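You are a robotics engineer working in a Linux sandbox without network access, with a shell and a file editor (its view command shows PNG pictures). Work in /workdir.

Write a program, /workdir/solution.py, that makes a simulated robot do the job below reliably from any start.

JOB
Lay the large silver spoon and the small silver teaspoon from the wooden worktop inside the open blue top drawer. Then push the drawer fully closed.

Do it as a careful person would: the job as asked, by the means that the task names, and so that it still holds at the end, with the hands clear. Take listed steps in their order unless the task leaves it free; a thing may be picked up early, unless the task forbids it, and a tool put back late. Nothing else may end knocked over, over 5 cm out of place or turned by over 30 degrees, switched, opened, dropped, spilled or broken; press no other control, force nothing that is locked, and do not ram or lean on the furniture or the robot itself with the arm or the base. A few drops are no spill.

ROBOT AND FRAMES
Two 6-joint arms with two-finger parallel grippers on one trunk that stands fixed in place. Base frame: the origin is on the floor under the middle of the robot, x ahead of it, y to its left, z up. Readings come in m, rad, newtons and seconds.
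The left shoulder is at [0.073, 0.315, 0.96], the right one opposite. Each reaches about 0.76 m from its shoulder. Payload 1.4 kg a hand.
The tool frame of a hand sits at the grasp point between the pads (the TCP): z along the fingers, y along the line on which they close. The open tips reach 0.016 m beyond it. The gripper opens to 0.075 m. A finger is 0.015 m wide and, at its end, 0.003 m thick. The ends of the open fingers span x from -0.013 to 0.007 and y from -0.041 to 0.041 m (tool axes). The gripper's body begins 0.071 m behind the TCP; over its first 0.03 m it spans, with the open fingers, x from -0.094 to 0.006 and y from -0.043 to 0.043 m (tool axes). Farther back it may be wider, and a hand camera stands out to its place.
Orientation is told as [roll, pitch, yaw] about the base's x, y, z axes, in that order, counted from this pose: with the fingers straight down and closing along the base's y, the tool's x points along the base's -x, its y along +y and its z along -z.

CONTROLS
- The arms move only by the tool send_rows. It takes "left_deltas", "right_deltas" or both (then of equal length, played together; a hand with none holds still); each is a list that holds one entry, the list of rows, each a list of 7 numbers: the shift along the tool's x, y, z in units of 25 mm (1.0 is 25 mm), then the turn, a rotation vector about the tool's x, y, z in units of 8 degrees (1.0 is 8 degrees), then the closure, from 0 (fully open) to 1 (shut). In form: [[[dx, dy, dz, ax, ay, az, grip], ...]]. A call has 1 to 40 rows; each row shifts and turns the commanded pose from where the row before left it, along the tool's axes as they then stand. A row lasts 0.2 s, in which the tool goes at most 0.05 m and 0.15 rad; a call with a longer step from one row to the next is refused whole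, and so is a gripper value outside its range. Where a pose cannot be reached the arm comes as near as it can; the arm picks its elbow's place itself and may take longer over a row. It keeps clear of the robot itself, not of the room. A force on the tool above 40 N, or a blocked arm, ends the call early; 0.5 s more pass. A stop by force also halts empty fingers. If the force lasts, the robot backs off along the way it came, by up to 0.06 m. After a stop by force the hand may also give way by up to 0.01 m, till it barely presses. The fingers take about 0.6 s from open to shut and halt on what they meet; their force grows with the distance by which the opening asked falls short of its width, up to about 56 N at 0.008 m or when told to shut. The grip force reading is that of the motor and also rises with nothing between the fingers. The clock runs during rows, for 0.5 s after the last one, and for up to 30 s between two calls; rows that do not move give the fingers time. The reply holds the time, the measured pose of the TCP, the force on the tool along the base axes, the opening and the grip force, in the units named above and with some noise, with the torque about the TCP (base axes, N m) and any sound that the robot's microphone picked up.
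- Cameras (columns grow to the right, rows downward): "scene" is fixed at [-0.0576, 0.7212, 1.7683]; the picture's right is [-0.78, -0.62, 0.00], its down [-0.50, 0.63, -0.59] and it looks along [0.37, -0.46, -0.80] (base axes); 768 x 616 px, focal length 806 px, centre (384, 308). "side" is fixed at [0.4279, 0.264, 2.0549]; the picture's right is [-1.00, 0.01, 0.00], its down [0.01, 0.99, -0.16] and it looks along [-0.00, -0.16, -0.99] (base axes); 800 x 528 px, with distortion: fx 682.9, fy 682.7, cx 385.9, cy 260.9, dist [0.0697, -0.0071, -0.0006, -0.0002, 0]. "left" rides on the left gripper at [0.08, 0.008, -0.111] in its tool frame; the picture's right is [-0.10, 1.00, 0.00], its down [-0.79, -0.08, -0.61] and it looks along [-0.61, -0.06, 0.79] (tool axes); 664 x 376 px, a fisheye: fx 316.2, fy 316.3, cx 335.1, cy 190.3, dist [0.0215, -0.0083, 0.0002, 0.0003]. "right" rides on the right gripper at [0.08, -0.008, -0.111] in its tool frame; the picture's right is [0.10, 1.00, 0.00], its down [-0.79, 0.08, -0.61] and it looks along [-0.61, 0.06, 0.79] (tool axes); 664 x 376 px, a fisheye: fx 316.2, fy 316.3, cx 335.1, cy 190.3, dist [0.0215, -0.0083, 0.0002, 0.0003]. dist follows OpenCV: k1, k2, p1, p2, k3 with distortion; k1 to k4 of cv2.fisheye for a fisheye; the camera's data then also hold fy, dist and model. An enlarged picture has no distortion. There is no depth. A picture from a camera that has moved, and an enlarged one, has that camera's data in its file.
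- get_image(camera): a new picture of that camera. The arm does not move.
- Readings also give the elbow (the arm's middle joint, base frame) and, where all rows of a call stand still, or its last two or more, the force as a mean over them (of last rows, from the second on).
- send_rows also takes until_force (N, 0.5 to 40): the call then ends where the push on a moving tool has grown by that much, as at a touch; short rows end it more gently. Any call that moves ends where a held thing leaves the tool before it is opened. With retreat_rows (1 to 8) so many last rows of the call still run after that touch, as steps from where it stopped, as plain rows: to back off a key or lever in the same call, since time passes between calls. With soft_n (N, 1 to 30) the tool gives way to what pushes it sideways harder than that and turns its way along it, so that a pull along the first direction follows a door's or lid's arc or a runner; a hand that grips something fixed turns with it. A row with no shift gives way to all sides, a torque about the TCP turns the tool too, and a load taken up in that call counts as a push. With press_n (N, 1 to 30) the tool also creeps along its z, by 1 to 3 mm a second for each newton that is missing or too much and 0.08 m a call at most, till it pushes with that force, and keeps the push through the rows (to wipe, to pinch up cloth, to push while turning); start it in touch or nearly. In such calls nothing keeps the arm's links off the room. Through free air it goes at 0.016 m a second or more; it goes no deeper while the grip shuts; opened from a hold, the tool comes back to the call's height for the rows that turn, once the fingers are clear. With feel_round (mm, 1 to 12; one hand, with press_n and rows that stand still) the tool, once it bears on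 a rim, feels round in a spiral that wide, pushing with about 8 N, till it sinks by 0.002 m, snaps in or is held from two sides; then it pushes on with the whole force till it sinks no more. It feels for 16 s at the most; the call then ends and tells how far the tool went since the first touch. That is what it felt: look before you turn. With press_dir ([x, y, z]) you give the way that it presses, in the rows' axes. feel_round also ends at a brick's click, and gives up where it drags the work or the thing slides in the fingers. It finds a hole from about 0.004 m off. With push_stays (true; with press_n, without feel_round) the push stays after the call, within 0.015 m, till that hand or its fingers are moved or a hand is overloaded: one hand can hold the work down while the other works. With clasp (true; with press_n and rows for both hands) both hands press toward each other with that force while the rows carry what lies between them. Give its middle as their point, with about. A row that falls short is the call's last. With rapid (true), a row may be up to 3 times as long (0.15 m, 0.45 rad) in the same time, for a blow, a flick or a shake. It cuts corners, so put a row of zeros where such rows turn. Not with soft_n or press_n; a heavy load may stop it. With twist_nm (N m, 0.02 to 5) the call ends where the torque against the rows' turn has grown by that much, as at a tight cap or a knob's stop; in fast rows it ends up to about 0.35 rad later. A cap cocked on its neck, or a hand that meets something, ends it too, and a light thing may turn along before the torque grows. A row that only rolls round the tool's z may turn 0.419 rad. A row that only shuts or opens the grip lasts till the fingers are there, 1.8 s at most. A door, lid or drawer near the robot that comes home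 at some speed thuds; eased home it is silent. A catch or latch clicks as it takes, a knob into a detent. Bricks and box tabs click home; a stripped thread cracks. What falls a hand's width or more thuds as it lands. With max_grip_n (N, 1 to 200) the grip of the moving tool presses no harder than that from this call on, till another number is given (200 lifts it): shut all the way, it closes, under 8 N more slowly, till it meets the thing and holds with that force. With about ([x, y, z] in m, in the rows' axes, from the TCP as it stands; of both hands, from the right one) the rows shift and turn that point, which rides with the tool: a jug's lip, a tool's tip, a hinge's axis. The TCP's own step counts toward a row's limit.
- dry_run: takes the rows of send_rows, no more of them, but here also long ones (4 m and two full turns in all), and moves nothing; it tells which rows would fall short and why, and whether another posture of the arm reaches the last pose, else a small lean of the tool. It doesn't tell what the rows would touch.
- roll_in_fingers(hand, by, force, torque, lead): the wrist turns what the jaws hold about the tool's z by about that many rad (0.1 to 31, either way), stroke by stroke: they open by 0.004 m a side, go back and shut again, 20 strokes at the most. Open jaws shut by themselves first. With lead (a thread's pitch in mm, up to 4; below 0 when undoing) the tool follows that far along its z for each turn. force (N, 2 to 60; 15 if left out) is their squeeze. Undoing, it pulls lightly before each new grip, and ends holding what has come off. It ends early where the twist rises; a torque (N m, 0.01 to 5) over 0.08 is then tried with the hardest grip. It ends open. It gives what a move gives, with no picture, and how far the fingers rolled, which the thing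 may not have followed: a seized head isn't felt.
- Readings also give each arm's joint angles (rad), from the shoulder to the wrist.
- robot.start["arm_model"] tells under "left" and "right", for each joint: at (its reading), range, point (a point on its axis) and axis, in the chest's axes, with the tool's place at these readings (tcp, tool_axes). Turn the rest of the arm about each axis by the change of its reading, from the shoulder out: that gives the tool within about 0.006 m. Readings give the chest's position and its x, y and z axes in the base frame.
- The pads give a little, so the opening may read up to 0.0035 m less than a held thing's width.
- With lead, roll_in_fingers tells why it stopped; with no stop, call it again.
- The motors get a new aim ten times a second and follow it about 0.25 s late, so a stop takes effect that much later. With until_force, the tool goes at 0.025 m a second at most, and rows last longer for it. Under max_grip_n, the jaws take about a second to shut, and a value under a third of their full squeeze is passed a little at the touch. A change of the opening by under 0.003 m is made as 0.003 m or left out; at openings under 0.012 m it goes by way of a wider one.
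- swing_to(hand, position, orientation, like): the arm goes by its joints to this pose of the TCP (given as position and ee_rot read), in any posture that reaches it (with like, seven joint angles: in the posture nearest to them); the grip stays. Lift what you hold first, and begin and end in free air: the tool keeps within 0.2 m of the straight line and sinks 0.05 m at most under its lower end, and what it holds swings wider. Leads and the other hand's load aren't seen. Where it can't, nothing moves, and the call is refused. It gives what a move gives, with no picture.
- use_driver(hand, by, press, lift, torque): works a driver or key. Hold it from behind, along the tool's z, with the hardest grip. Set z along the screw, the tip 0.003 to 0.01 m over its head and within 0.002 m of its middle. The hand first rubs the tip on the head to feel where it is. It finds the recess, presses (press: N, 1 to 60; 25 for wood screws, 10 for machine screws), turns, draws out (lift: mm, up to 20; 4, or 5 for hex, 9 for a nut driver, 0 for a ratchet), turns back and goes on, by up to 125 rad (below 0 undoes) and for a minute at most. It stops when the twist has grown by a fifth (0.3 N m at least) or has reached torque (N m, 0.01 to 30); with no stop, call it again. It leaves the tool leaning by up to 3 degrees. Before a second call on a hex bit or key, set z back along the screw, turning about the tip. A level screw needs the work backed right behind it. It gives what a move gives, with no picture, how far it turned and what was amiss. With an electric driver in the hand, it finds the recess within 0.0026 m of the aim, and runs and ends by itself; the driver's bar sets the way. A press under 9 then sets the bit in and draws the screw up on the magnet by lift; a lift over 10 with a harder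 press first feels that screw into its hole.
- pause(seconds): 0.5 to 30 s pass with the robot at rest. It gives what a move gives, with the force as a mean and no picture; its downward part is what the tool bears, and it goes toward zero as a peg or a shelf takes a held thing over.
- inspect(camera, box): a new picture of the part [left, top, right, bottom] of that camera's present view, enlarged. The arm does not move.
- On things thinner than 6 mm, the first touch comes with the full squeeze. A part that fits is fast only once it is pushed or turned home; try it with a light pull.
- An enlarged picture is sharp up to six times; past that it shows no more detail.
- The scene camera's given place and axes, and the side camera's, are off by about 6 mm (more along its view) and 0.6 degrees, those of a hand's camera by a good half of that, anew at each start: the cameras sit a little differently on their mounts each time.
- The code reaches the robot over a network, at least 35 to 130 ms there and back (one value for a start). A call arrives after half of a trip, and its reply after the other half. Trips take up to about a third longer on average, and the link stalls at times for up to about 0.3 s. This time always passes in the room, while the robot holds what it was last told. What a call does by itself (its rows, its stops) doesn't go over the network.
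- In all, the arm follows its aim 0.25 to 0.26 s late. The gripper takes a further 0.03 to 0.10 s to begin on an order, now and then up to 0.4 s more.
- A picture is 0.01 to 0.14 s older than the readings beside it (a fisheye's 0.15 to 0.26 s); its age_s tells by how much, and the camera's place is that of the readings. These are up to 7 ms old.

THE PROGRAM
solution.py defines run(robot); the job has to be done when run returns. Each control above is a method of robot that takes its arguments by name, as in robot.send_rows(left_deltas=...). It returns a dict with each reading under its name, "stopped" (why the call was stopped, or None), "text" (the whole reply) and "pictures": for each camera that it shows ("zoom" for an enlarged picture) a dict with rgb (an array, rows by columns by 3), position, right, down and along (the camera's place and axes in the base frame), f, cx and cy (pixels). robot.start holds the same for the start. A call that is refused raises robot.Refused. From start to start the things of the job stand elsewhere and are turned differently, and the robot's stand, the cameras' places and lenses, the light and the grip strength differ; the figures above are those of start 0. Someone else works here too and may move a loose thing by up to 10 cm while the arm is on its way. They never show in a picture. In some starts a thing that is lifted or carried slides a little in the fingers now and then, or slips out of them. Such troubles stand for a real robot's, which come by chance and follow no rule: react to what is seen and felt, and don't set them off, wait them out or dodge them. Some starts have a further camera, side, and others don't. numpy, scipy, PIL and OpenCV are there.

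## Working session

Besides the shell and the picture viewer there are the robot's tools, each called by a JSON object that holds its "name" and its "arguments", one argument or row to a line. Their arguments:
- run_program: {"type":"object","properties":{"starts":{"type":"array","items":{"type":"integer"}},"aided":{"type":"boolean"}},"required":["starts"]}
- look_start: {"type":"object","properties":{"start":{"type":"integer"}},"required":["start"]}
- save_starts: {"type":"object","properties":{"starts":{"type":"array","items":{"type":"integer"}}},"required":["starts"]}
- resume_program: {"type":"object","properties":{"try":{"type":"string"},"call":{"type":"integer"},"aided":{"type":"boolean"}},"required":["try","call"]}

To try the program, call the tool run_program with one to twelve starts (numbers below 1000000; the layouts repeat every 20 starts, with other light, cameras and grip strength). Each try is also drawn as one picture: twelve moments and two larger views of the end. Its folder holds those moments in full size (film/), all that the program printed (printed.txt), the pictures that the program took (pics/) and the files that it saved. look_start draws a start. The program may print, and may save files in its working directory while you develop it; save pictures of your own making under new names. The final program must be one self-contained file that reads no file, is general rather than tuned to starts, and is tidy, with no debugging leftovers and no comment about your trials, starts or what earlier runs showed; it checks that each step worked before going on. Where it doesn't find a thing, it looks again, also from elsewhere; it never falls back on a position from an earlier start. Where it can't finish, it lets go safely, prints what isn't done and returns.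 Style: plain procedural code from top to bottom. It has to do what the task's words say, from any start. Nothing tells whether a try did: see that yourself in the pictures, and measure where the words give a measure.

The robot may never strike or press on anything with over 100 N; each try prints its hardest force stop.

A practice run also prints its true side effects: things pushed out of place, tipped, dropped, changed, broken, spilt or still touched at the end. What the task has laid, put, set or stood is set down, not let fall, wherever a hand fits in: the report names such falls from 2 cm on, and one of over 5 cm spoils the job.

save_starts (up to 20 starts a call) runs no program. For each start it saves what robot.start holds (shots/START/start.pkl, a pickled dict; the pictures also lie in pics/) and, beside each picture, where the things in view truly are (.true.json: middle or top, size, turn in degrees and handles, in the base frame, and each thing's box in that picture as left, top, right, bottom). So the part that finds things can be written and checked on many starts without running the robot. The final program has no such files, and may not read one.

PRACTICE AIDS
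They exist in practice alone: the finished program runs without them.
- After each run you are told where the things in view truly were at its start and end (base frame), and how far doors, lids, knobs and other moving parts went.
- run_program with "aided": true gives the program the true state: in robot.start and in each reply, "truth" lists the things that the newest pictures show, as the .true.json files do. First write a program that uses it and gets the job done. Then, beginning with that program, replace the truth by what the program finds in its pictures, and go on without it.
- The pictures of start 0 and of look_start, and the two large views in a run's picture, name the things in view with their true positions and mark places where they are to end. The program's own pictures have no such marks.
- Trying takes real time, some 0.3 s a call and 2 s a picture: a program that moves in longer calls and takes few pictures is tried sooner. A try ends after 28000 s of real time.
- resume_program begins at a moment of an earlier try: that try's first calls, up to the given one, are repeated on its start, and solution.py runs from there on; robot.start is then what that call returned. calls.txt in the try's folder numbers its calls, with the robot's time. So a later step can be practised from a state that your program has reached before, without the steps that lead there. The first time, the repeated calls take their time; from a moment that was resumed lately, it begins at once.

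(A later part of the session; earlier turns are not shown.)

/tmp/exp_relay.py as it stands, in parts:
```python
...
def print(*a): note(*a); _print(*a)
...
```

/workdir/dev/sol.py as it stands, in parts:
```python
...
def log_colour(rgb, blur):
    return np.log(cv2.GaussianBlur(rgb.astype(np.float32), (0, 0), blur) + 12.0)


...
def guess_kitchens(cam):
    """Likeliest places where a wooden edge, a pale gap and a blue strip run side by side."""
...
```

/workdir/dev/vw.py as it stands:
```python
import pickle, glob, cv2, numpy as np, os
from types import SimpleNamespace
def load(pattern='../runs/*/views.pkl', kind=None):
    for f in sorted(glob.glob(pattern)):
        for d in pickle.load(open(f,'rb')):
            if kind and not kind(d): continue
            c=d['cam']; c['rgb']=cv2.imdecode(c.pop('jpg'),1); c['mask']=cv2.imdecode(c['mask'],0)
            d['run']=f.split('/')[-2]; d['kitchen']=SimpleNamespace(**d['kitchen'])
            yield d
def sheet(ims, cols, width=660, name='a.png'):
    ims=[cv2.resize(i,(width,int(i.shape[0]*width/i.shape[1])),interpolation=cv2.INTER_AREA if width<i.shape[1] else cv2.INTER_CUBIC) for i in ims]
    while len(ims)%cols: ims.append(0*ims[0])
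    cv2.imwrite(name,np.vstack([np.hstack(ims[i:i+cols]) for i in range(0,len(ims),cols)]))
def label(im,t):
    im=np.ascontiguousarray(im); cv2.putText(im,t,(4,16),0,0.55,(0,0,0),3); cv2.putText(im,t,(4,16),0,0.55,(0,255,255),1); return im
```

{"name": "run_program", "arguments": {
  "starts": [206,207,220,229,230,251,232,233,234,237,238,239],
  "aided": true
}}

```text
start 206: the program ran to its end; ended at 207 s after 108 calls; force stops 0; side effects: none; picture: runs/018_start206/film.png
truly, at the start (base frame, m): spoon middle [0.553, 0.279, 0.919], turned 150.0 degrees; top shake counter drawer inside top [0.604, 0.062, 0.76], turned -45.0 degrees; teaspoon middle [0.538, 0.166, 0.917], turned -31.0 degrees; top shake counter drawer middle [0.557, 0.015, 0.778], slid to 0.32 (shut 0.0, open 0.475); gym towel middle [0.508, -0.43, 1.132], its own corners [[0.603, -0.328, 1.019], [0.409, -0.511, 1.032], [0.42, -0.529, 1.026], [0.61, -0.344, 1.037]], 12% lying open; shaker cup middle [0.587, 0.516, 0.985], turned 135.0 degrees; shaker lid middle [0.587, 0.516, 1.077], turned 135.0 degrees; shaker cup middle [0.672, 0.46, 0.985], turned 135.0 degrees; shaker lid middle [0.672, 0.46, 1.077], turned 135.0 degrees
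truly, at the end (base frame, m): spoon middle [0.697, 0.249, 0.769], turned 104.0 degrees; teaspoon middle [0.742, 0.254, 0.767], turned -62.0 degrees; top shake counter drawer middle [0.784, 0.241, 0.778], slid to -0.0 (shut 0.0, open 0.475); gym towel middle [0.508, -0.43, 1.132], its own corners [[0.603, -0.328, 1.019], [0.409, -0.511, 1.032], [0.42, -0.529, 1.026], [0.61, -0.344, 1.037]], 12% lying open
truly, parts that move: top shake counter drawer slides from 0 (shut) to 475 (open) mm: 320 at the start, 0 to 320 on the way, -0 at the end; shake mixer power switch slides from 0 (shut) to 16 (open) mm: 0 at the start, 0 to 0 on the way, 0 at the end; second shake counter drawer slides from 0 (shut) to 475 (open) mm: 0 at the start, 0 to 0 on the way, 0 at the end; third shake counter drawer slides from 0 (shut) to 475 (open) mm: 0 at the start, 0 to 0 on the way, 0 at the end
Done: both spoons lie in the drawer and it is shut.
grip+ set_- grip+ set_+ grip- grip+ set_+ push+ calls 108 t 207.3

start 207: the program ran to its end; ended at 159 s after 83 calls; force stops 0; side effects: none; picture: runs/018_start207/film.png
truly, at the start (base frame, m): spoon middle [0.623, 0.346, 0.919], turned 137.0 degrees; top shake counter drawer inside top [0.64, 0.168, 0.76], turned -45.0 degrees; teaspoon middle [0.553, 0.277, 0.917], turned 135.0 degrees; top shake counter drawer middle [0.593, 0.121, 0.778], slid to 0.32 (shut 0.0, open 0.475); gym towel middle [0.543, -0.324, 1.132], its own corners [[0.639, -0.222, 1.019], [0.444, -0.405, 1.032], [0.455, -0.423, 1.026], [0.645, -0.238, 1.037]], 12% lying open; shaker cup middle [0.622, 0.622, 0.985], turned 135.0 degrees
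truly, at the end (base frame, m): spoon middle [0.755, 0.338, 0.769], turned 135.0 degrees; teaspoon middle [0.793, 0.38, 0.767], turned 135.0 degrees; top shake counter drawer middle [0.819, 0.347, 0.778], slid to -0.0 (shut 0.0, open 0.475); gym towel middle [0.543, -0.324, 1.132], its own corners [[0.639, -0.222, 1.019], [0.444, -0.405, 1.032], [0.455, -0.423, 1.026], [0.645, -0.238, 1.037]], 12% lying open
truly, parts that move: top shake counter drawer slides from 0 (shut) to 475 (open) mm: 320 at the start, 0 to 320 on the way, -0 at the end; shake mixer power switch slides from 0 (shut) to 16 (open) mm: 0 at the start, 0 to 0 on the way, 0 at the end; third shake counter drawer slides from 0 (shut) to 475 (open) mm: 0 at the start, 0 to 0 on the way, 0 at the end; shake mixer cup holder turns from 0 (shut) to 360 (open) degrees: -0 at the start, -0 to -0 on the way, -0 at the end
Done: both spoons lie in the drawer and it is shut.
grip+ set_+ grip+ set_+ push+ calls 83 t 159.2

start 220: the program ran to its end; ended at 159 s after 80 calls; force stops 0; side effects: none; picture: runs/018_start220/film.png
truly, at the start (base frame, m): spoon middle [0.582, 0.353, 0.919], turned 121.0 degrees; top shake counter drawer inside top [0.64, 0.168, 0.76], turned -45.0 degrees; teaspoon middle [0.553, 0.277, 0.917], turned 135.0 degrees; top shake counter drawer middle [0.593, 0.121, 0.778], slid to 0.32 (shut 0.0, open 0.475); gym towel middle [0.543, -0.324, 1.132], its own corners [[0.639, -0.222, 1.019], [0.444, -0.405, 1.032], [0.455, -0.423, 1.026], [0.645, -0.238, 1.037]], 12% lying open; shaker cup middle [0.622, 0.622, 0.985], turned 135.0 degrees
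truly, at the end (base frame, m): spoon middle [0.692, 0.376, 0.769], turned 134.0 degrees; teaspoon middle [0.762, 0.394, 0.767], turned 135.0 degrees; top shake counter drawer middle [0.819, 0.347, 0.778], slid to 0.0 (shut 0.0, open 0.475); gym towel middle [0.543, -0.324, 1.132], its own corners [[0.639, -0.222, 1.019], [0.444, -0.405, 1.032], [0.455, -0.423, 1.026], [0.645, -0.238, 1.037]], 12% lying open
truly, parts that move: top shake counter drawer slides from 0 (shut) to 475 (open) mm: 320 at the start, 0 to 320.1 on the way, 0 at the end; shake mixer power switch slides from 0 (shut) to 16 (open) mm: 0 at the start, 0 to 0 on the way, 0 at the end; second shake counter drawer slides from 0 (shut) to 475 (open) mm: 0 at the start, 0 to 0 on the way, 0 at the end; third shake counter drawer slides from 0 (shut) to 475 (open) mm: 0 at the start, 0 to 0 on the way, 0 at the end
Done: both spoons lie in the drawer and it is shut.
grip+ set_+ grip+ set_+ push+ calls 80 t 158.8

start 229: the program ran to its end; ended at 199 s after 100 calls; force stops 0; side effects: none; picture: runs/018_start229/film.png
truly, at the start (base frame, m): spoon middle [0.677, 0.118, 0.919], turned -33.0 degrees; top shake counter drawer inside top [0.71, 0.027, 0.76], turned -45.0 degrees; teaspoon middle [0.735, 0.165, 0.917], turned 138.0 degrees; top shake counter drawer middle [0.663, -0.02, 0.778], slid to 0.32 (shut 0.0, open 0.475); gym towel middle [0.614, -0.465, 1.132], its own corners [[0.709, -0.363, 1.019], [0.515, -0.546, 1.032], [0.526, -0.564, 1.026], [0.716, -0.38, 1.037]], 12% lying open; shaker cup middle [0.693, 0.481, 0.985], turned 135.0 degrees
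truly, at the end (base frame, m): spoon middle [0.896, 0.195, 0.768], turned -46.0 degrees; teaspoon middle [0.806, 0.225, 0.767], turned 111.0 degrees; top shake counter drawer middle [0.89, 0.206, 0.778], slid to -0.0 (shut 0.0, open 0.475); gym towel middle [0.614, -0.465, 1.132], its own corners [[0.709, -0.363, 1.019], [0.515, -0.546, 1.032], [0.526, -0.564, 1.026], [0.716, -0.38, 1.037]], 12% lying open
truly, parts that move: top shake counter drawer slides from 0 (shut) to 475 (open) mm: 320 at the start, 0 to 320 on the way, -0 at the end; shake mixer power switch slides from 0 (shut) to 16 (open) mm: 0 at the start, 0 to 0 on the way, 0 at the end; second shake counter drawer slides from 0 (shut) to 475 (open) mm: 0 at the start, 0 to 0 on the way, 0 at the end; third shake counter drawer slides from 0 (shut) to 475 (open) mm: 0 at the start, 0 to 0 on the way, 0 at the end; shake mixer cup holder turns from 0 (shut) to 360 (open) degrees: -0 at the start, -0 to -0 on the way, -0 at the end
Done: both spoons lie in the drawer and it is shut.
grip+ set_+ rake grip+ set_+ push+ calls 100 t 198.8

start 230: the program ran to its end; ended at 428 s after 223 calls; force stops 0; side effects: none; picture: runs/018_start230/film.png
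truly, at the start (base frame, m): spoon middle [0.669, 0.328, 0.919], turned -52.0 degrees; top shake counter drawer inside top [0.64, 0.168, 0.76], turned -45.0 degrees; teaspoon middle [0.53, 0.326, 0.917], turned -68.0 degrees; top shake counter drawer middle [0.593, 0.121, 0.778], slid to 0.32 (shut 0.0, open 0.475); gym towel middle [0.543, -0.324, 1.132], its own corners [[0.639, -0.222, 1.019], [0.444, -0.405, 1.032], [0.455, -0.423, 1.026], [0.645, -0.238, 1.037]], 12% lying open; whey tablet middle [0.74, 0.384, 0.922], turned -175.0 degrees; whey tablet middle [0.73, 0.423, 0.922], turned 135.0 degrees; whey tablet dish middle [0.746, 0.407, 0.917], turned 135.0 degrees; whey tablet middle [0.768, 0.413, 0.922], turned -125.0 degrees; shaker cup middle [0.622, 0.622, 0.985], turned 135.0 degrees; shaker cup middle [0.707, 0.566, 0.985], turned 135.0 degrees; shaker lid middle [0.707, 0.566, 1.077], turned 135.0 degrees
truly, at the end (base frame, m): spoon middle [0.734, 0.342, 0.769], turned 126.0 degrees; teaspoon middle [0.791, 0.363, 0.767], turned -56.0 degrees; top shake counter drawer middle [0.819, 0.347, 0.778], slid to 0.0 (shut 0.0, open 0.475); gym towel middle [0.543, -0.324, 1.132], its own corners [[0.639, -0.222, 1.019], [0.444, -0.405, 1.032], [0.455, -0.423, 1.026], [0.645, -0.238, 1.037]], 12% lying open
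truly, parts that move: top shake counter drawer slides from 0 (shut) to 475 (open) mm: 320 at the start, 0 to 320.1 on the way, 0 at the end; shake mixer power switch slides from 0 (shut) to 16 (open) mm: 0 at the start, 0 to 0 on the way, 0 at the end; shake mixer cup holder turns from 0 (shut) to 360 (open) degrees: -0 at the start, -0 to -0 on the way, -0 at the end; third shake counter drawer slides from 0 (shut) to 475 (open) mm: 0 at the start, 0 to 0 on the way, 0 at the end; second shake counter drawer slides from 0 (shut) to 475 (open) mm: 0 at the start, 0 to 0 on the way, 0 at the end
Done: both spoons lie in the drawer and it is shut.
grip+ set_- grip+ set_+ rake rake grip+ set_- rake grip+ set_- grip+ set_+ push+ calls 223 t 427.7

start 251: the program ran to its end; ended at 221 s after 110 calls; force stops 0; side effects: snack spoon was dropped, not set down; picture: runs/018_start251/film.png
truly, at the start (base frame, m): spoon middle [0.665, 0.199, 0.919], turned -42.0 degrees; top shake counter drawer inside top [0.71, -0.044, 0.76], turned -45.0 degrees; teaspoon middle [0.623, 0.065, 0.917], turned 135.0 degrees; top shake counter drawer middle [0.663, -0.091, 0.778], slid to 0.32 (shut 0.0, open 0.475); gym towel middle [0.614, -0.536, 1.132], its own corners [[0.709, -0.434, 1.019], [0.515, -0.617, 1.032], [0.526, -0.635, 1.026], [0.716, -0.45, 1.037]], 12% lying open; shaker cup middle [0.693, 0.41, 0.985], turned 135.0 degrees
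truly, at the end (base frame, m): spoon middle [0.861, 0.289, 0.768], turned -3.0 degrees; teaspoon middle [0.775, 0.172, 0.767], turned 80.0 degrees; top shake counter drawer middle [0.89, 0.135, 0.778], slid to -0.0 (shut 0.0, open 0.475); gym towel middle [0.614, -0.536, 1.132], its own corners [[0.709, -0.434, 1.019], [0.515, -0.617, 1.032], [0.526, -0.635, 1.026], [0.716, -0.45, 1.037]], 12% lying open
truly, parts that move: top shake counter drawer slides from 0 (shut) to 475 (open) mm: 320 at the start, -0 to 320 on the way, -0 at the end; shake mixer power switch slides from 0 (shut) to 16 (open) mm: 0 at the start, 0 to 0 on the way, 0 at the end; shake mixer cup holder turns from 0 (shut) to 360 (open) degrees: -0 at the start, -0 to -0 on the way, -0 at the end; second shake counter drawer slides from 0 (shut) to 475 (open) mm: 0 at the start, 0 to 0 on the way, 0 at the end; third shake counter drawer slides from 0 (shut) to 475 (open) mm: 0 at the start, 0 to 0 on the way, 0 at the end
The spoon fell at the drawer and could not be taken up again to be set down.
Done: both spoons lie in the drawer and it is shut.
grip+ set_- rake grip+ set_+ push+ calls 110 t 221.4

start 232: the program ran to its end; ended at 223 s after 108 calls; force stops 0; side effects: none; picture: runs/018_start232/film.png
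truly, at the start (base frame, m): spoon middle [0.729, 0.078, 0.919], turned 144.0 degrees; top shake counter drawer inside top [0.675, -0.009, 0.76], turned -45.0 degrees; teaspoon middle [0.588, 0.1, 0.917], turned 135.0 degrees; top shake counter drawer middle [0.628, -0.056, 0.778], slid to 0.32 (shut 0.0, open 0.475); gym towel middle [0.578, -0.5, 1.132], its own corners [[0.674, -0.398, 1.019], [0.48, -0.582, 1.032], [0.49, -0.6, 1.026], [0.68, -0.415, 1.037]], 12% lying open; shaker cup middle [0.658, 0.445, 0.985], turned 135.0 degrees
truly, at the end (base frame, m): spoon middle [0.834, 0.255, 0.769], turned 107.0 degrees; teaspoon middle [0.738, 0.218, 0.767], turned 78.0 degrees; top shake counter drawer middle [0.854, 0.171, 0.778], slid to -0.0 (shut 0.0, open 0.475); gym towel middle [0.578, -0.5, 1.132], its own corners [[0.674, -0.398, 1.019], [0.48, -0.582, 1.032], [0.49, -0.6, 1.026], [0.68, -0.415, 1.037]], 12% lying open
truly, parts that move: top shake counter drawer slides from 0 (shut) to 475 (open) mm: 320 at the start, 0 to 320 on the way, -0 at the end; shake mixer power switch slides from 0 (shut) to 16 (open) mm: 0 at the start, 0 to 0 on the way, 0 at the end; shake mixer cup holder turns from 0 (shut) to 360 (open) degrees: -0 at the start, -0 to -0 on the way, -0 at the end; second shake counter drawer slides from 0 (shut) to 475 (open) mm: 0 at the start, 0 to 0 on the way, 0 at the end; third shake counter drawer slides from 0 (shut) to 475 (open) mm: 0 at the start, 0 to 0 on the way, 0 at the end
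Done: both spoons lie in the drawer and it is shut.
grip- grip+ set_+ rake grip+ set_+ push+ calls 108 t 223.2

start 233: the program ran to its end; ended at 614 s after 267 calls; force stops 0; side effects: shaker tipped; whey tablets dish was pushed out of place; shaker was pushed out of place; shaker was pushed out of place; picture: runs/018_start233/film.png
truly, at the start (base frame, m): spoon middle [0.636, 0.313, 0.919], turned -50.0 degrees; teaspoon middle [0.667, 0.368, 0.917], turned 138.0 degrees; top shake counter drawer middle [0.593, 0.121, 0.778], slid to 0.32 (shut 0.0, open 0.475); gym towel middle [0.543, -0.324, 1.132], its own corners [[0.639, -0.222, 1.019], [0.444, -0.405, 1.032], [0.455, -0.423, 1.026], [0.645, -0.238, 1.037]], 12% lying open; whey tablet middle [0.74, 0.384, 0.922], turned -175.0 degrees; whey tablet middle [0.73, 0.423, 0.922], turned 135.0 degrees; whey tablet dish middle [0.746, 0.407, 0.917], turned 135.0 degrees; whey tablet middle [0.768, 0.413, 0.922], turned -125.0 degrees; shaker cup middle [0.622, 0.622, 0.985], turned 135.0 degrees; shaker cup middle [0.707, 0.566, 0.985], turned 135.0 degrees; shaker lid middle [0.622, 0.622, 1.077], turned 135.0 degrees
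truly, at the end (base frame, m): spoon middle [0.637, 0.29, 0.919], turned -33.0 degrees; top shake counter drawer inside top [0.64, 0.168, 0.76], turned -45.0 degrees; teaspoon middle [0.56, 0.487, 0.917], turned 104.0 degrees; top shake counter drawer middle [0.593, 0.121, 0.778], slid to 0.32 (shut 0.0, open 0.475); shaker lid middle [0.566, 0.355, 0.95], turned -91.0 degrees; gym towel middle [0.543, -0.324, 1.132], its own corners [[0.639, -0.222, 1.019], [0.444, -0.405, 1.032], [0.455, -0.423, 1.026], [0.645, -0.238, 1.037]], 12% lying open; shaker cup middle [0.658, 0.348, 0.946], turned -91.0 degrees
truly, parts that move: top shake counter drawer slides from 0 (shut) to 475 (open) mm: 320 at the start, 320 to 320 on the way, 320 at the end; shake mixer power switch slides from 0 (shut) to 16 (open) mm: 0 at the start, 0 to 0 on the way, 0 at the end; shake mixer cup holder turns from 0 (shut) to 360 (open) degrees: -0 at the start, -0 to -0 on the way, -0 at the end
Not done: the spoon and the teaspoon could not be laid in the drawer, which is left open.
rake rake rake rake grip- rake rake rake rake rake grip- calls 267 t 613.7

start 234: the program ran to its end; ended at 158 s after 79 calls; force stops 0; side effects: none; picture: runs/018_start234/film.png
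truly, at the start (base frame, m): spoon middle [0.307, 0.582, 0.919], turned -180.0 degrees; top shake counter drawer inside top [0.483, 0.471, 0.76], turned 0.0 degrees; teaspoon middle [0.432, 0.511, 0.917], turned -6.0 degrees; top shake counter drawer middle [0.483, 0.405, 0.778], slid to 0.32 (shut 0.0, open 0.475); shaker cup middle [0.15, 0.78, 0.985], turned -180.0 degrees; shaker lid middle [0.15, 0.78, 1.077], turned -180.0 degrees; shaker cup middle [0.25, 0.8, 0.985], turned -180.0 degrees; shaker lid middle [0.25, 0.8, 1.077], turned -180.0 degrees; whey tablet middle [0.367, 0.715, 0.922], turned 180.0 degrees; whey tablet middle [0.402, 0.695, 0.922], turned -130.0 degrees; whey tablet dish middle [0.39, 0.715, 0.917], turned 180.0 degrees; whey tablet middle [0.401, 0.735, 0.922], turned -80.0 degrees; pot of basil middle [0.17, 0.96, 1.035], turned -180.0 degrees
truly, at the end (base frame, m): spoon middle [0.438, 0.655, 0.769], turned 180.0 degrees; teaspoon middle [0.453, 0.718, 0.767], turned -1.0 degrees; top shake counter drawer middle [0.483, 0.725, 0.778], slid to -0.0 (shut 0.0, open 0.475)
truly, parts that move: top shake counter drawer slides from 0 (shut) to 475 (open) mm: 320 at the start, 0 to 320.5 on the way, -0 at the end; shake mixer power switch slides from 0 (shut) to 16 (open) mm: 0 at the start, 0 to 0 on the way, 0 at the end; second shake counter drawer slides from 0 (shut) to 475 (open) mm: 0 at the start, 0 to 0 on the way, 0 at the end; third shake counter drawer slides from 0 (shut) to 475 (open) mm: 0 at the start, 0 to 0 on the way, 0 at the end; shake mixer cup holder turns from 0 (shut) to 360 (open) degrees: -0 at the start, -0 to -0 on the way, -0 at the end
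Done: both spoons lie in the drawer and it is shut.
grip+ set_+ grip+ set_+ push+ calls 79 t 158.4

start 237: the program ran to its end; ended at 230 s after 120 calls; force stops 0; side effects: none; picture: runs/018_start237/film.png
truly, at the start (base frame, m): spoon middle [0.764, 0.124, 0.919], turned -36.0 degrees; top shake counter drawer inside top [0.71, 0.027, 0.76], turned -45.0 degrees; teaspoon middle [0.636, 0.189, 0.917], turned -126.0 degrees; top shake counter drawer middle [0.663, -0.02, 0.778], slid to 0.32 (shut 0.0, open 0.475); gym towel middle [0.614, -0.465, 1.132], its own corners [[0.709, -0.363, 1.019], [0.515, -0.546, 1.032], [0.526, -0.564, 1.026], [0.716, -0.38, 1.037]], 12% lying open; shaker cup middle [0.693, 0.481, 0.985], turned 135.0 degrees
truly, at the end (base frame, m): spoon middle [0.891, 0.22, 0.768], turned -35.0 degrees; teaspoon middle [0.776, 0.221, 0.767], turned 159.0 degrees; top shake counter drawer middle [0.89, 0.206, 0.778], slid to -0.0 (shut 0.0, open 0.475); gym towel middle [0.614, -0.465, 1.132], its own corners [[0.709, -0.363, 1.019], [0.515, -0.546, 1.032], [0.526, -0.564, 1.026], [0.716, -0.38, 1.037]], 12% lying open
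truly, parts that move: top shake counter drawer slides from 0 (shut) to 475 (open) mm: 320 at the start, 0 to 320 on the way, -0 at the end; shake mixer power switch slides from 0 (shut) to 16 (open) mm: 0 at the start, 0 to 0 on the way, 0 at the end; second shake counter drawer slides from 0 (shut) to 475 (open) mm: 0 at the start, 0 to 0 on the way, 0 at the end
Done: both spoons lie in the drawer and it is shut.
rake grip+ set_+ rake grip+ set_+ push+ calls 120 t 230.4

start 238: the program ran to its end; ended at 154 s after 75 calls; force stops 0; side effects: none; picture: runs/018_start238/film.png
truly, at the start (base frame, m): spoon middle [0.571, 0.373, 0.919], turned -27.0 degrees; top shake counter drawer inside top [0.64, 0.168, 0.76], turned -45.0 degrees; teaspoon middle [0.553, 0.277, 0.917], turned 135.0 degrees; top shake counter drawer middle [0.593, 0.121, 0.778], slid to 0.32 (shut 0.0, open 0.475); gym towel middle [0.543, -0.324, 1.132], its own corners [[0.639, -0.222, 1.019], [0.444, -0.405, 1.032], [0.455, -0.423, 1.026], [0.645, -0.238, 1.037]], 12% lying open; shaker cup middle [0.622, 0.622, 0.985], turned 135.0 degrees
truly, at the end (base frame, m): spoon middle [0.823, 0.353, 0.768], turned -46.0 degrees; teaspoon middle [0.763, 0.347, 0.767], turned 135.0 degrees; top shake counter drawer middle [0.819, 0.347, 0.778], slid to -0.0 (shut 0.0, open 0.475); gym towel middle [0.543, -0.324, 1.132], its own corners [[0.639, -0.222, 1.019], [0.444, -0.405, 1.032], [0.455, -0.423, 1.026], [0.645, -0.238, 1.037]], 12% lying open
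truly, parts that move: top shake counter drawer slides from 0 (shut) to 475 (open) mm: 320 at the start, 0 to 320 on the way, -0 at the end; shake mixer power switch slides from 0 (shut) to 16 (open) mm: 0 at the start, 0 to 0 on the way, 0 at the end; second shake counter drawer slides from 0 (shut) to 475 (open) mm: 0 at the start, 0 to 0 on the way, 0 at the end; third shake counter drawer slides from 0 (shut) to 475 (open) mm: 0 at the start, 0 to 0 on the way, 0 at the end
Done: both spoons lie in the drawer and it is shut.
grip+ set_+ grip+ set_+ push+ calls 75 t 153.5

start 239: the program ran to its end; ended at 199 s after 103 calls; force stops 0; side effects: none; picture: runs/018_start239/film.png
truly, at the start (base frame, m): spoon middle [0.622, 0.089, 0.919], turned 143.0 degrees; top shake counter drawer inside top [0.64, 0.027, 0.76], turned -45.0 degrees; teaspoon middle [0.607, 0.234, 0.917], turned 138.0 degrees; top shake counter drawer middle [0.593, -0.02, 0.778], slid to 0.32 (shut 0.0, open 0.475); gym towel middle [0.543, -0.465, 1.132], its own corners [[0.639, -0.363, 1.019], [0.444, -0.546, 1.032], [0.455, -0.564, 1.026], [0.645, -0.38, 1.037]], 12% lying open; shaker cup middle [0.622, 0.481, 0.985], turned 135.0 degrees; whey tablet middle [0.73, 0.281, 0.922], turned 135.0 degrees; shaker lid middle [0.622, 0.481, 1.077], turned 135.0 degrees; whey tablet middle [0.74, 0.243, 0.922], turned -175.0 degrees; whey tablet dish middle [0.746, 0.265, 0.917], turned 135.0 degrees
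truly, at the end (base frame, m): spoon middle [0.745, 0.189, 0.769], turned 112.0 degrees; teaspoon middle [0.783, 0.238, 0.767], turned 136.0 degrees; top shake counter drawer middle [0.819, 0.206, 0.778], slid to -0.0 (shut 0.0, open 0.475); gym towel middle [0.543, -0.465, 1.132], its own corners [[0.639, -0.363, 1.019], [0.444, -0.546, 1.032], [0.455, -0.564, 1.026], [0.645, -0.38, 1.037]], 12% lying open
truly, parts that move: top shake counter drawer slides from 0 (shut) to 475 (open) mm: 320 at the start, 0 to 320 on the way, -0 at the end; shake mixer power switch slides from 0 (shut) to 16 (open) mm: 0 at the start, 0 to 0 on the way, 0 at the end; second shake counter drawer slides from 0 (shut) to 475 (open) mm: 0 at the start, 0 to 0 on the way, 0 at the end; third shake counter drawer slides from 0 (shut) to 475 (open) mm: 0 at the start, 0 to 0 on the way, 0 at the end; shake mixer cup holder turns from 0 (shut) to 360 (open) degrees: -0 at the start, -0 to -0 on the way, -0 at the end
Done: both spoons lie in the drawer and it is shut.
grip+ set_+ rake grip+ set_+ push+ calls 103 t 199.1
```

```bash
cd /workdir; grep -v "^  #\|   look" runs/018_start233/trace.txt | cut -c1-190 | head -70
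```

```text
KITCHEN 0.137 [0.742  0.2649] -45.3 front -0.425 err [  4. 138.] -0.3
KITCHEN 0.043 [0.7915 0.2367] -19.6 front -0.342 err [ 59. 153.] 25.4
KITCHEN 0.090 [0.748  0.2832] -45.2 front -0.425 err [ -5. 155.] -0.2
FIND top tea k[-117   -6  907] y181.9 s0.62(0.53 0.56 0.69) err[0 8] -1.3
FIND top tea k[-118   -9  908] y182.2 s0.59(0.51 0.50 0.67) err[ 2 11] -1.0 | spo k[ 95 159 914] y208.5 s0.44(0.30 0.58 0.41) err[-275  -98] -146.7
FIND top spo k[ 61 140 916] y213.7 s0.43(0.46 0.27 0.48) err[-244  -76] -141.4
FIND top tea k[-113   -3  900] y181.9 s0.56(0.51 0.54 0.57) err[-4  5] -1.2
FIND top tea k[-118   -9  910] y182.7 s0.58(0.50 0.50 0.65) err[ 2 12] -0.4
PLAN teaspoon cost 26.1 rake a0.33 l38 pull [-0.16  0.06]
PLAN spoon cost inf None
FIND top tea k[-119   -9  908] y181.8 s0.59(0.53 0.49 0.67) err[ 2 12] -1.4 | spo k[ 92 164 913] y220.6 s0.43(0.49 0.63 0.31) err[-291  -44] -134.6
PLAN teaspoon cost 25.4 rake a0.33 l34 pull [-0.14  0.06]
TRACK hover tea k[-112  -15  909] y180.5 s0.53(0.53 0.46 0.66) err[-5 17] -2.6 step [-6.7  5.2  1.1] tip [ 0.4  -0.53 23.92]
TRACK hover tea k[-112  -12  908] y181.6 s0.53(0.53 0.48 0.66) err[-5 14] -1.6 step [-0.  -2.7 -0.6] tip [ 0.36  5.14 24.77]
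EVENT rake_spoon None o0.0000 spo k[-100  -58  919] y355 t0 tea k[-246   50  920] y168 t14
FIND top tea k[-11 121 915] y186.2 s0.45(0.63 0.31 0.41) err[-247  -47] 14.0
FIND top tea k[-249   37  905] y174.9 s0.45(0.62 0.61 0.31) err[-4 10] 2.8
FIND top spo k[ 51 129 919] y214.2 s0.45(0.48 0.35 0.47) err[-231  -70] -140.9 | tea k[ 50 193 914] y231.1 s0.43(0.28 0.54 0.44) err[-303  143] 59.0
FIND top tea k[-266  281  922] y80.5 s0.54(0.57 0.54 0.51) err[228  53] -91.7 | spo k[-50 127 901] y204.6 s0.42(0.37 0.45 0.42) err[-122 -148] -150.5
FIND top tea k[ 89 154 918] y205.1 s0.51(0.42 0.65 0.47) err[-353   48] 32.9
PLAN teaspoon cost 54.2 rake a-0.38 l64 pull [-0.1  -0.14]
PLAN spoon cost inf None
FIND top tea k[-143  124  914] y80.0 s0.48(0.46 0.39 0.53) err[ 95 -94] -92.2
PLAN teaspoon cost 36.7 rake a-0.38 l44 pull [-0.14  0.  ]
TRACK hover tea k[-140  124  913] y80.3 s0.01(0.02 0.00 0.01) err[ 94 -97] -91.8 step [ 0.3 -2.6 -0.6] tip [-0.39  1.89 51.1 ]
EVENT rake_spoon None o0.0651 spo k[-100  -58  919] y355 t0 tea k[-252   47  917] y172 t13
FIND top spo k[-223  235  922] y258.4 s0.52(0.51 0.71 0.43) err[-262 -180] -96.8 | tea k[-222  167  926] y82.1 s0.50(0.58 0.50 0.45) err[123 -13] -90.1
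PLAN spoon cost 57.0 rake a0.33 l54 pull [-0.16 -0.1 ]
PLAN teaspoon cost 64.6 rake a-0.38 l44 pull [ 0.04 -0.06]
FIND top tea k[-200  210  927] y238.2 s0.51(0.46 0.54 0.49) err[-166  -42] 66.1 | spo k[-220  163  925] y242.6 s0.45(0.48 0.50 0.39) err[-141 -209] -112.5
PLAN spoon cost 80.3 rake a0.33 l42 pull [-0.16 -0.04]
TRACK hover spo k[-223  167  927] y242.9 s0.07(0.02 0.07 0.17) err[-145 -212] -112.2 step [-3.2 -4.1  2.6] tip [ 0.36  6.61 28.83]
EVENT rake_spoon None o0.0000 spo k[-100  -58  919] y355 t0 tea k[-252   47  917] y172 t13
FIND top spo k[-221  241  918] y257.9 s0.51(0.53 0.68 0.41) err[-267 -181] -97.3 | tea k[-224  143  914] y254.8 s0.48(0.44 0.61 0.42) err[-100    2] 82.6
PLAN spoon cost 59.9 rake a0.33 l52 pull [-0.14 -0.1 ]
PLAN teaspoon cost 58.9 rake a0.33 l46 pull [ 0.04 -0.04]
FIND top tea k[ 72 144 917] y207.7 s0.53(0.44 0.57 0.54) err[-332   64] 35.5 | spo k[-190  241  918] y243.6 s0.46(0.53 0.64 0.35) err[-228 -214] -111.6
PLAN teaspoon cost inf None
FIND top spo k[-221  240  917] y257.8 s0.51(0.53 0.73 0.40) err[-266 -181] -97.4 | tea k[ 86 156 913] y212.8 s0.50(0.44 0.55 0.48) err[-343   92] 40.6
PLAN spoon cost 59.4 rake a0.33 l56 pull [-0.12 -0.1 ]
PLAN teaspoon cost inf None
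FIND top spo k[-181  240  921] y239.4 s0.48(0.40 0.52 0.48) err[-216 -221] -115.7 | tea k[-235  167  925] y247.2 s0.44(0.61 0.48 0.33) err[-117  -31] 75.0
PLAN spoon cost 51.6 rake a0.33 l60 pull [-0.14 -0.12]
TRACK hover spo k[-180  242  920] y239.9 s0.03(0.00 0.03 0.13) err[-219 -220] -115.3 step [-1.9 -0.7 -1.4] tip [ 0.36 -0.36 33.11]
EVENT rake_spoon None o0.0000 spo k[-100  -58  919] y355 t0 tea k[-252   47  917] y172 t13
FIND top tea k[-209  135  918] y250.6 s0.50(0.50 0.64 0.42) err[-112    8] 89.4 | spo k[-201  106  919] y71.8 s0.48(0.37 0.39 0.58) err[125 147] 76.6
PLAN teaspoon cost 33.2 rake a0.33 l48 pull [-0.16 -0.02]
PLAN spoon cost 11.8 grasp a-0.30 t3 l44 room 0.041 to spo k[  20 -105  760] y357.0
FIND top tea k[-196  145  905] y243.8 s0.43(0.36 0.80 0.31) err[-127    2] 82.7
FIND top tea k[-210  135  920] y251.2 s0.51(0.50 0.59 0.46) err[-111    8] 90.0
FIND top tea k[-198  132  911] y238.3 s0.51(0.58 0.79 0.36) err[-114   -5] 77.1
FIND top tea k[-222  251  918] y87.7 s0.57(0.56 0.62 0.53) err[220 -23] -73.5
FIND top tea k[-263  195  921] y81.5 s0.50(0.40 0.58 0.49) err[161  21] -82.7
FIND top tea k[-263  171  904] y237.7 s0.55(0.63 0.76 0.42) err[-127  -65] 66.5 | spo k[-291   90  925] y57.4 s0.44(0.33 0.34 0.56) err[ 22 241] 62.3
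PLAN teaspoon cost 53.0 rake a-0.38 l60 pull [ 0.04 -0.14]
PLAN spoon cost 1.7 grasp a-0.26 t3 l36 room 0.049 to spo k[   0 -135  760] y357.0
FIND top tea k[100 156 915] y205.6 s0.51(0.38 0.63 0.49) err[-394   48] 34.5 | spo k[-287   93  922] y56.7 s0.44(0.31 0.31 0.61) err[ 24 239] 61.5
PLAN spoon cost 1.5 grasp a-0.26 t0 l36 room 0.049 to spo k[   0 -125  760] y0.0
TRACK hover spo k[-289   95  923] y55.3 s0.24(0.12 0.39 0.24) err[ 18 243] 60.2 step [-0.4  3.   1.2] tip [-0.26 -4.3  33.99]
EVENT grip_spoon False o0.0265 spo k[-100  -58  919] y355 t0 tea k[-276   29  917] y171 t13
FIND top spo k[-286  187  914] y267.3 s0.51(0.46 0.68 0.44) err[-236 -197] -87.8 | tea k[-276  100  915] y266.2 s0.47(0.55 0.61 0.36) err[-71  -5] 95.0
PLAN spoon cost 53.0 rake a0.33 l46 pull [-0.1  -0.06]
PLAN teaspoon cost 58.6 rake a0.33 l34 pull [-0.16  0.02]
FIND top tea k[-235  156  912] y237.2 s0.50(0.34 0.79 0.43) err[-129  -35] 66.0
FIND top spo k[-286  187  914] y266.6 s0.52(0.53 0.67 0.44) err[-234 -200] -88.6 | tea k[-282  254  906] y79.1 s0.48(0.54 0.68 0.37) err[220  49] -92.0
PLAN spoon cost 56.3 rake a0.33 l40 pull [-0.16 -0.06]
PLAN teaspoon cost 41.2 rake a-0.38 l54 pull [-0.16 -0.14]
FIND top tea k[-238  138  928] y232.9 s0.45(0.52 0.37 0.44) err[-110  -36] 61.8
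PLAN teaspoon cost 38.2 rake a0.33 l48 pull [ 0.04 -0.04]
TRACK hover tea k[-245  141  930] y240.6 s0.37(0.37 0.59 0.26) err[-113  -29] 69.5 step [ 0.6 -8.1  1.8] tip [ 0.35  1.84 38.72]
```

View /workdir/runs/018_start233/film.png

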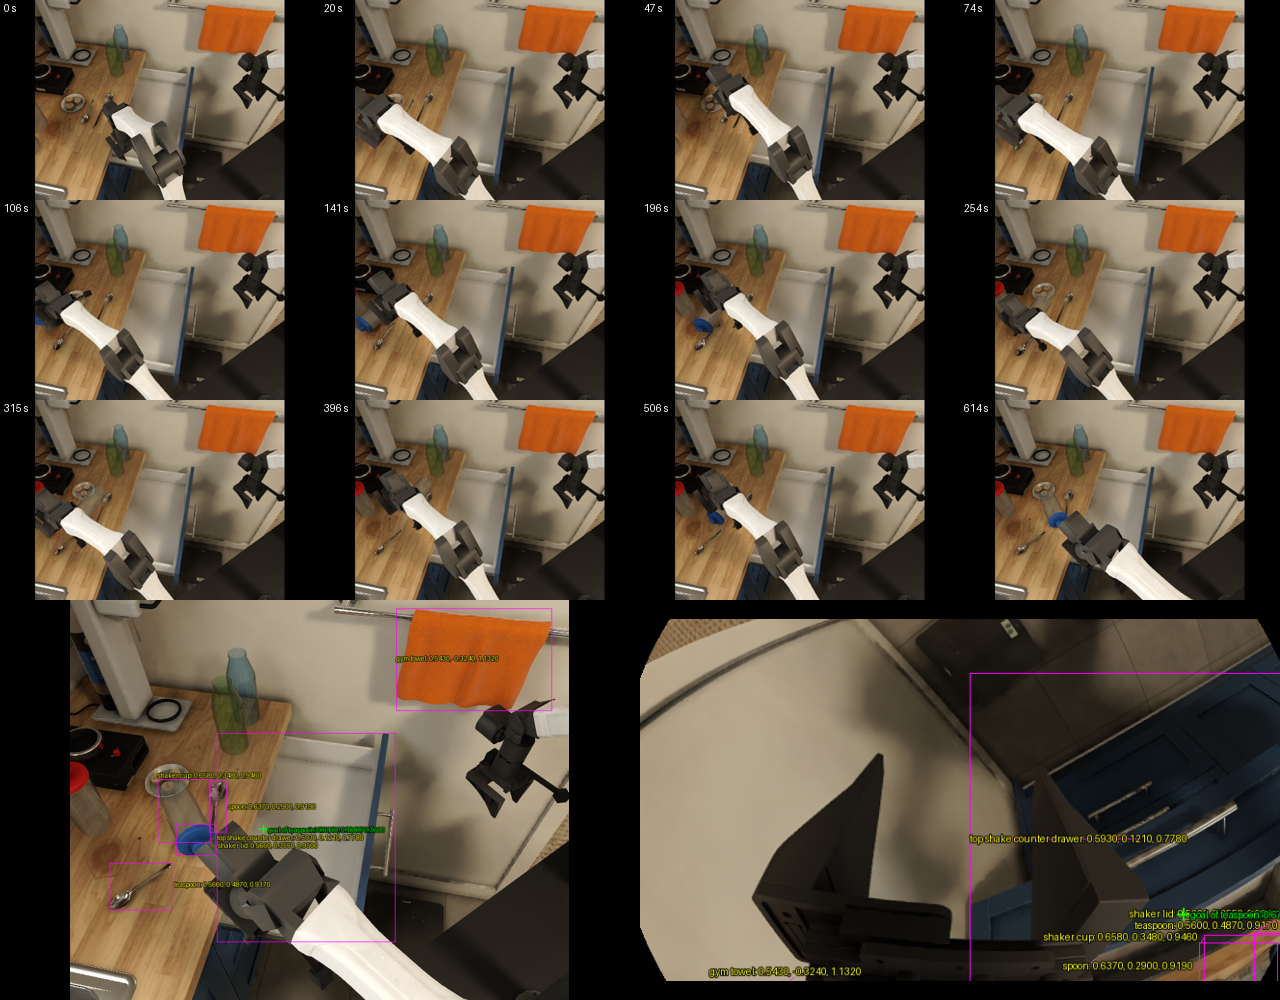

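```bash
cd /workdir; ls runs/018_start233/pics | head; cat dev/t_dr.py; cat > /tmp/k.py <<'E'
import sys,json,glob; sys.path.insert(0,'/workdir/dev')
from sol import *
np.set_printoptions(precision=3,suppress=True)
f=sorted(glob.glob('runs/018_start233/pics/*scene.png'))[-1]; print(f)
import pickle
L=pickle.load(open('runs/018_start233/log.pkl','rb'))
cam=dict(L[1]['cams']['scene']); cam['rgb']=cv2.imread(f)[:,:,::-1].copy()
print(guess_kitchens(cam))
colour = log_colour(cam["rgb"], 0.8)
warmth = colour[..., 0] - colour[..., 2]; print(np.percentile(warmth,[5,20,35,50,80]))
warmth -= np.percentile(warmth, 35)
wood, blue = np.clip((warmth - 0.15) / 0.25, 0, 1), np.clip((-warmth - 0.15) / 0.25, 0, 1)
pale = (1 - wood - blue) * np.clip(cam["rgb"].max(2) / 60.0, 0, 1)
cv2.imwrite('/tmp/k.png',np.hstack([cam['rgb'][:,:,::-1],(np.dstack([blue,pale,wood])*255).astype(np.uint8)]))
E
python3 /tmp/k.py
```

```text
000_left.json
000_left.png
000_right.json
000_right.png
000_scene.json
000_scene.png
000_side.json
000_side.png
002_scene.json
002_scene.png
import os; os.environ['OMP_NUM_THREADS']='1'
import sol,sys; from sol import *
cv2.setNumThreads(1)
from vw import load
steps=eval(sys.argv[1]); sol.PLAIN_STEPS=steps
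T=[];F=[]
for d in load('../runs/01[34]*/views.pkl',lambda d:d['kind']=='find' and d['area'][0,2]<0.8):
    K=d['kitchen']; area=drawer_area(K); cam=d['cam']
    cam = {**cam, "mask": level_mask(cam, K, area[0, 2] + 0.01)}
    floor = np.transpose(combinations(*np.linspace(*area, 30).T[:2], area[0, 2:]))
    image = shades(cam, to_base(K, floor))
    fits = [fit_spoon(cam, image, g, [0.05, 0.05, 0.008, 0.3]) for name in SPOON_LENGTHS for g in guess_spoons(cam, image, name, K, area)]
    tr={n:np.array(t['centre']) for n,t in d['truth'].items() if n in SPOON_LENGTHS and t['centre'][2]<0.85}
    for n,c in tr.items(): T.append(max([s.score for s in fits if s.name==n and np.linalg.norm((s.centre-c)[:2])<0.02]+[0]))
    F.append(max([s.score for s in fits if all(np.linalg.norm((s.centre-c)[:2])>0.06 for c in tr.values())]+[0]))
print(steps,'true',np.sort(np.round(np.array(T)*100).astype(int)).tolist(),'false',np.sort(np.round(np.array(F)*100).astype(int))[::-1][:6].tolist())
runs/018_start233/pics/002_scene.png
[[ 4.163  0.729  0.264 -0.785 -0.42 ]
 [ 3.391  0.649  0.315 -0.367 -0.35 ]]
[0.075 0.197 0.223 0.254 0.653]
```

View /tmp/k.png

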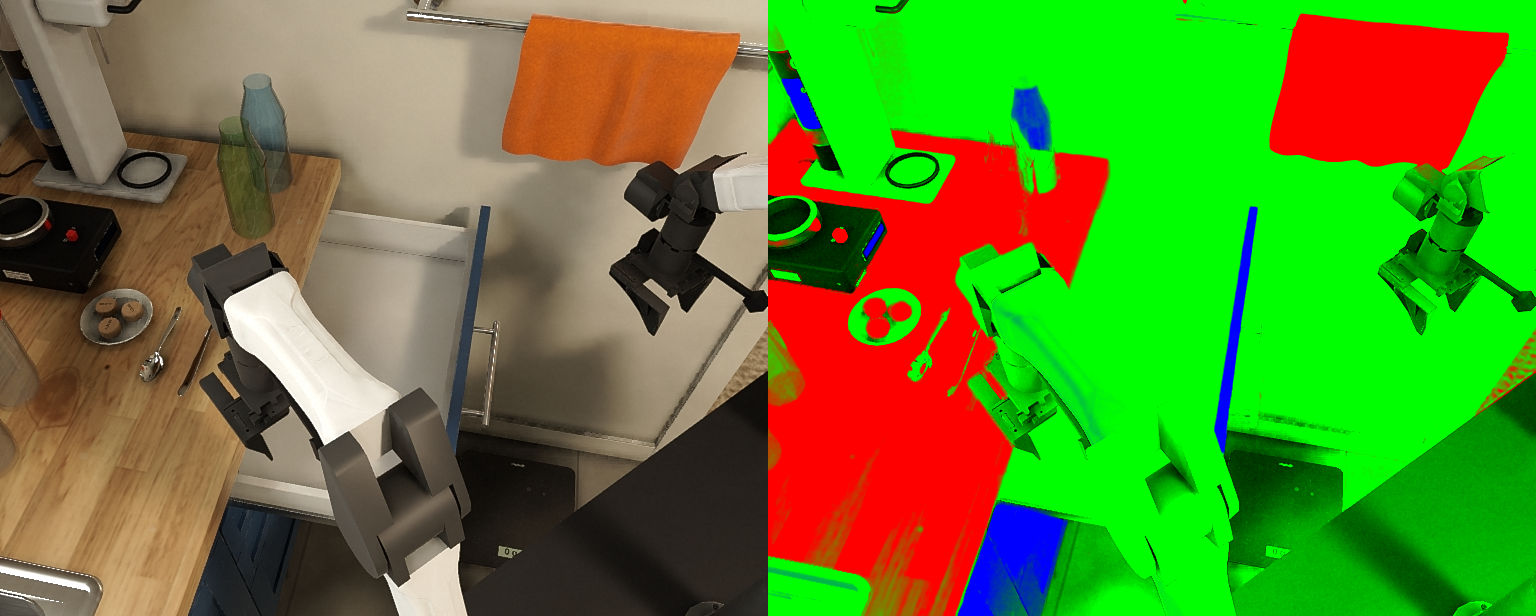

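{"name": "save_starts", "arguments": {
  "starts": [60,61,62,63,64,65,66,67,68,69,70,71,72,73,74,75,76,77,78,79]
}}

```text
shots/60: start.pkl, pics/000_scene.true.json, pics/000_right.true.json, pics/000_left.true.json, pics/000_side.true.json
shots/61: start.pkl, pics/000_scene.true.json, pics/000_right.true.json, pics/000_left.true.json
shots/62: start.pkl, pics/000_scene.true.json, pics/000_right.true.json, pics/000_left.true.json, pics/000_side.true.json
shots/63: start.pkl, pics/000_scene.true.json, pics/000_right.true.json, pics/000_left.true.json, pics/000_side.true.json
shots/64: start.pkl, pics/000_scene.true.json, pics/000_right.true.json, pics/000_left.true.json, pics/000_side.true.json
shots/65: start.pkl, pics/000_scene.true.json, pics/000_right.true.json, pics/000_left.true.json, pics/000_side.true.json
shots/66: start.pkl, pics/000_scene.true.json, pics/000_right.true.json, pics/000_left.true.json, pics/000_side.true.json
shots/67: start.pkl, pics/000_scene.true.json, pics/000_right.true.json, pics/000_left.true.json, pics/000_side.true.json
shots/68: start.pkl, pics/000_scene.true.json, pics/000_right.true.json, pics/000_left.true.json, pics/000_side.true.json
shots/69: start.pkl, pics/000_scene.true.json, pics/000_right.true.json, pics/000_left.true.json, pics/000_side.true.json
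shots/70: start.pkl, pics/000_scene.true.json, pics/000_right.true.json, pics/000_left.true.json, pics/000_side.true.json
shots/71: start.pkl, pics/000_scene.true.json, pics/000_right.true.json, pics/000_left.true.json, pics/000_side.true.json
shots/72: start.pkl, pics/000_scene.true.json, pics/000_right.true.json, pics/000_left.true.json, pics/000_side.true.json
shots/73: start.pkl, pics/000_scene.true.json, pics/000_right.true.json, pics/000_left.true.json, pics/000_side.true.json
shots/74: start.pkl, pics/000_scene.true.json, pics/000_right.true.json, pics/000_left.true.json, pics/000_side.true.json
shots/75: start.pkl, pics/000_scene.true.json, pics/000_right.true.json, pics/000_left.true.json, pics/000_side.true.json
shots/76: start.pkl, pics/000_scene.true.json, pics/000_right.true.json, pics/000_left.true.json, pics/000_side.true.json
shots/77: start.pkl, pics/000_scene.true.json, pics/000_right.true.json, pics/000_left.true.json, pics/000_side.true.json
shots/78: start.pkl, pics/000_scene.true.json, pics/000_right.true.json, pics/000_left.true.json, pics/000_side.true.json
shots/79: start.pkl, pics/000_scene.true.json, pics/000_right.true.json, pics/000_left.true.json
```

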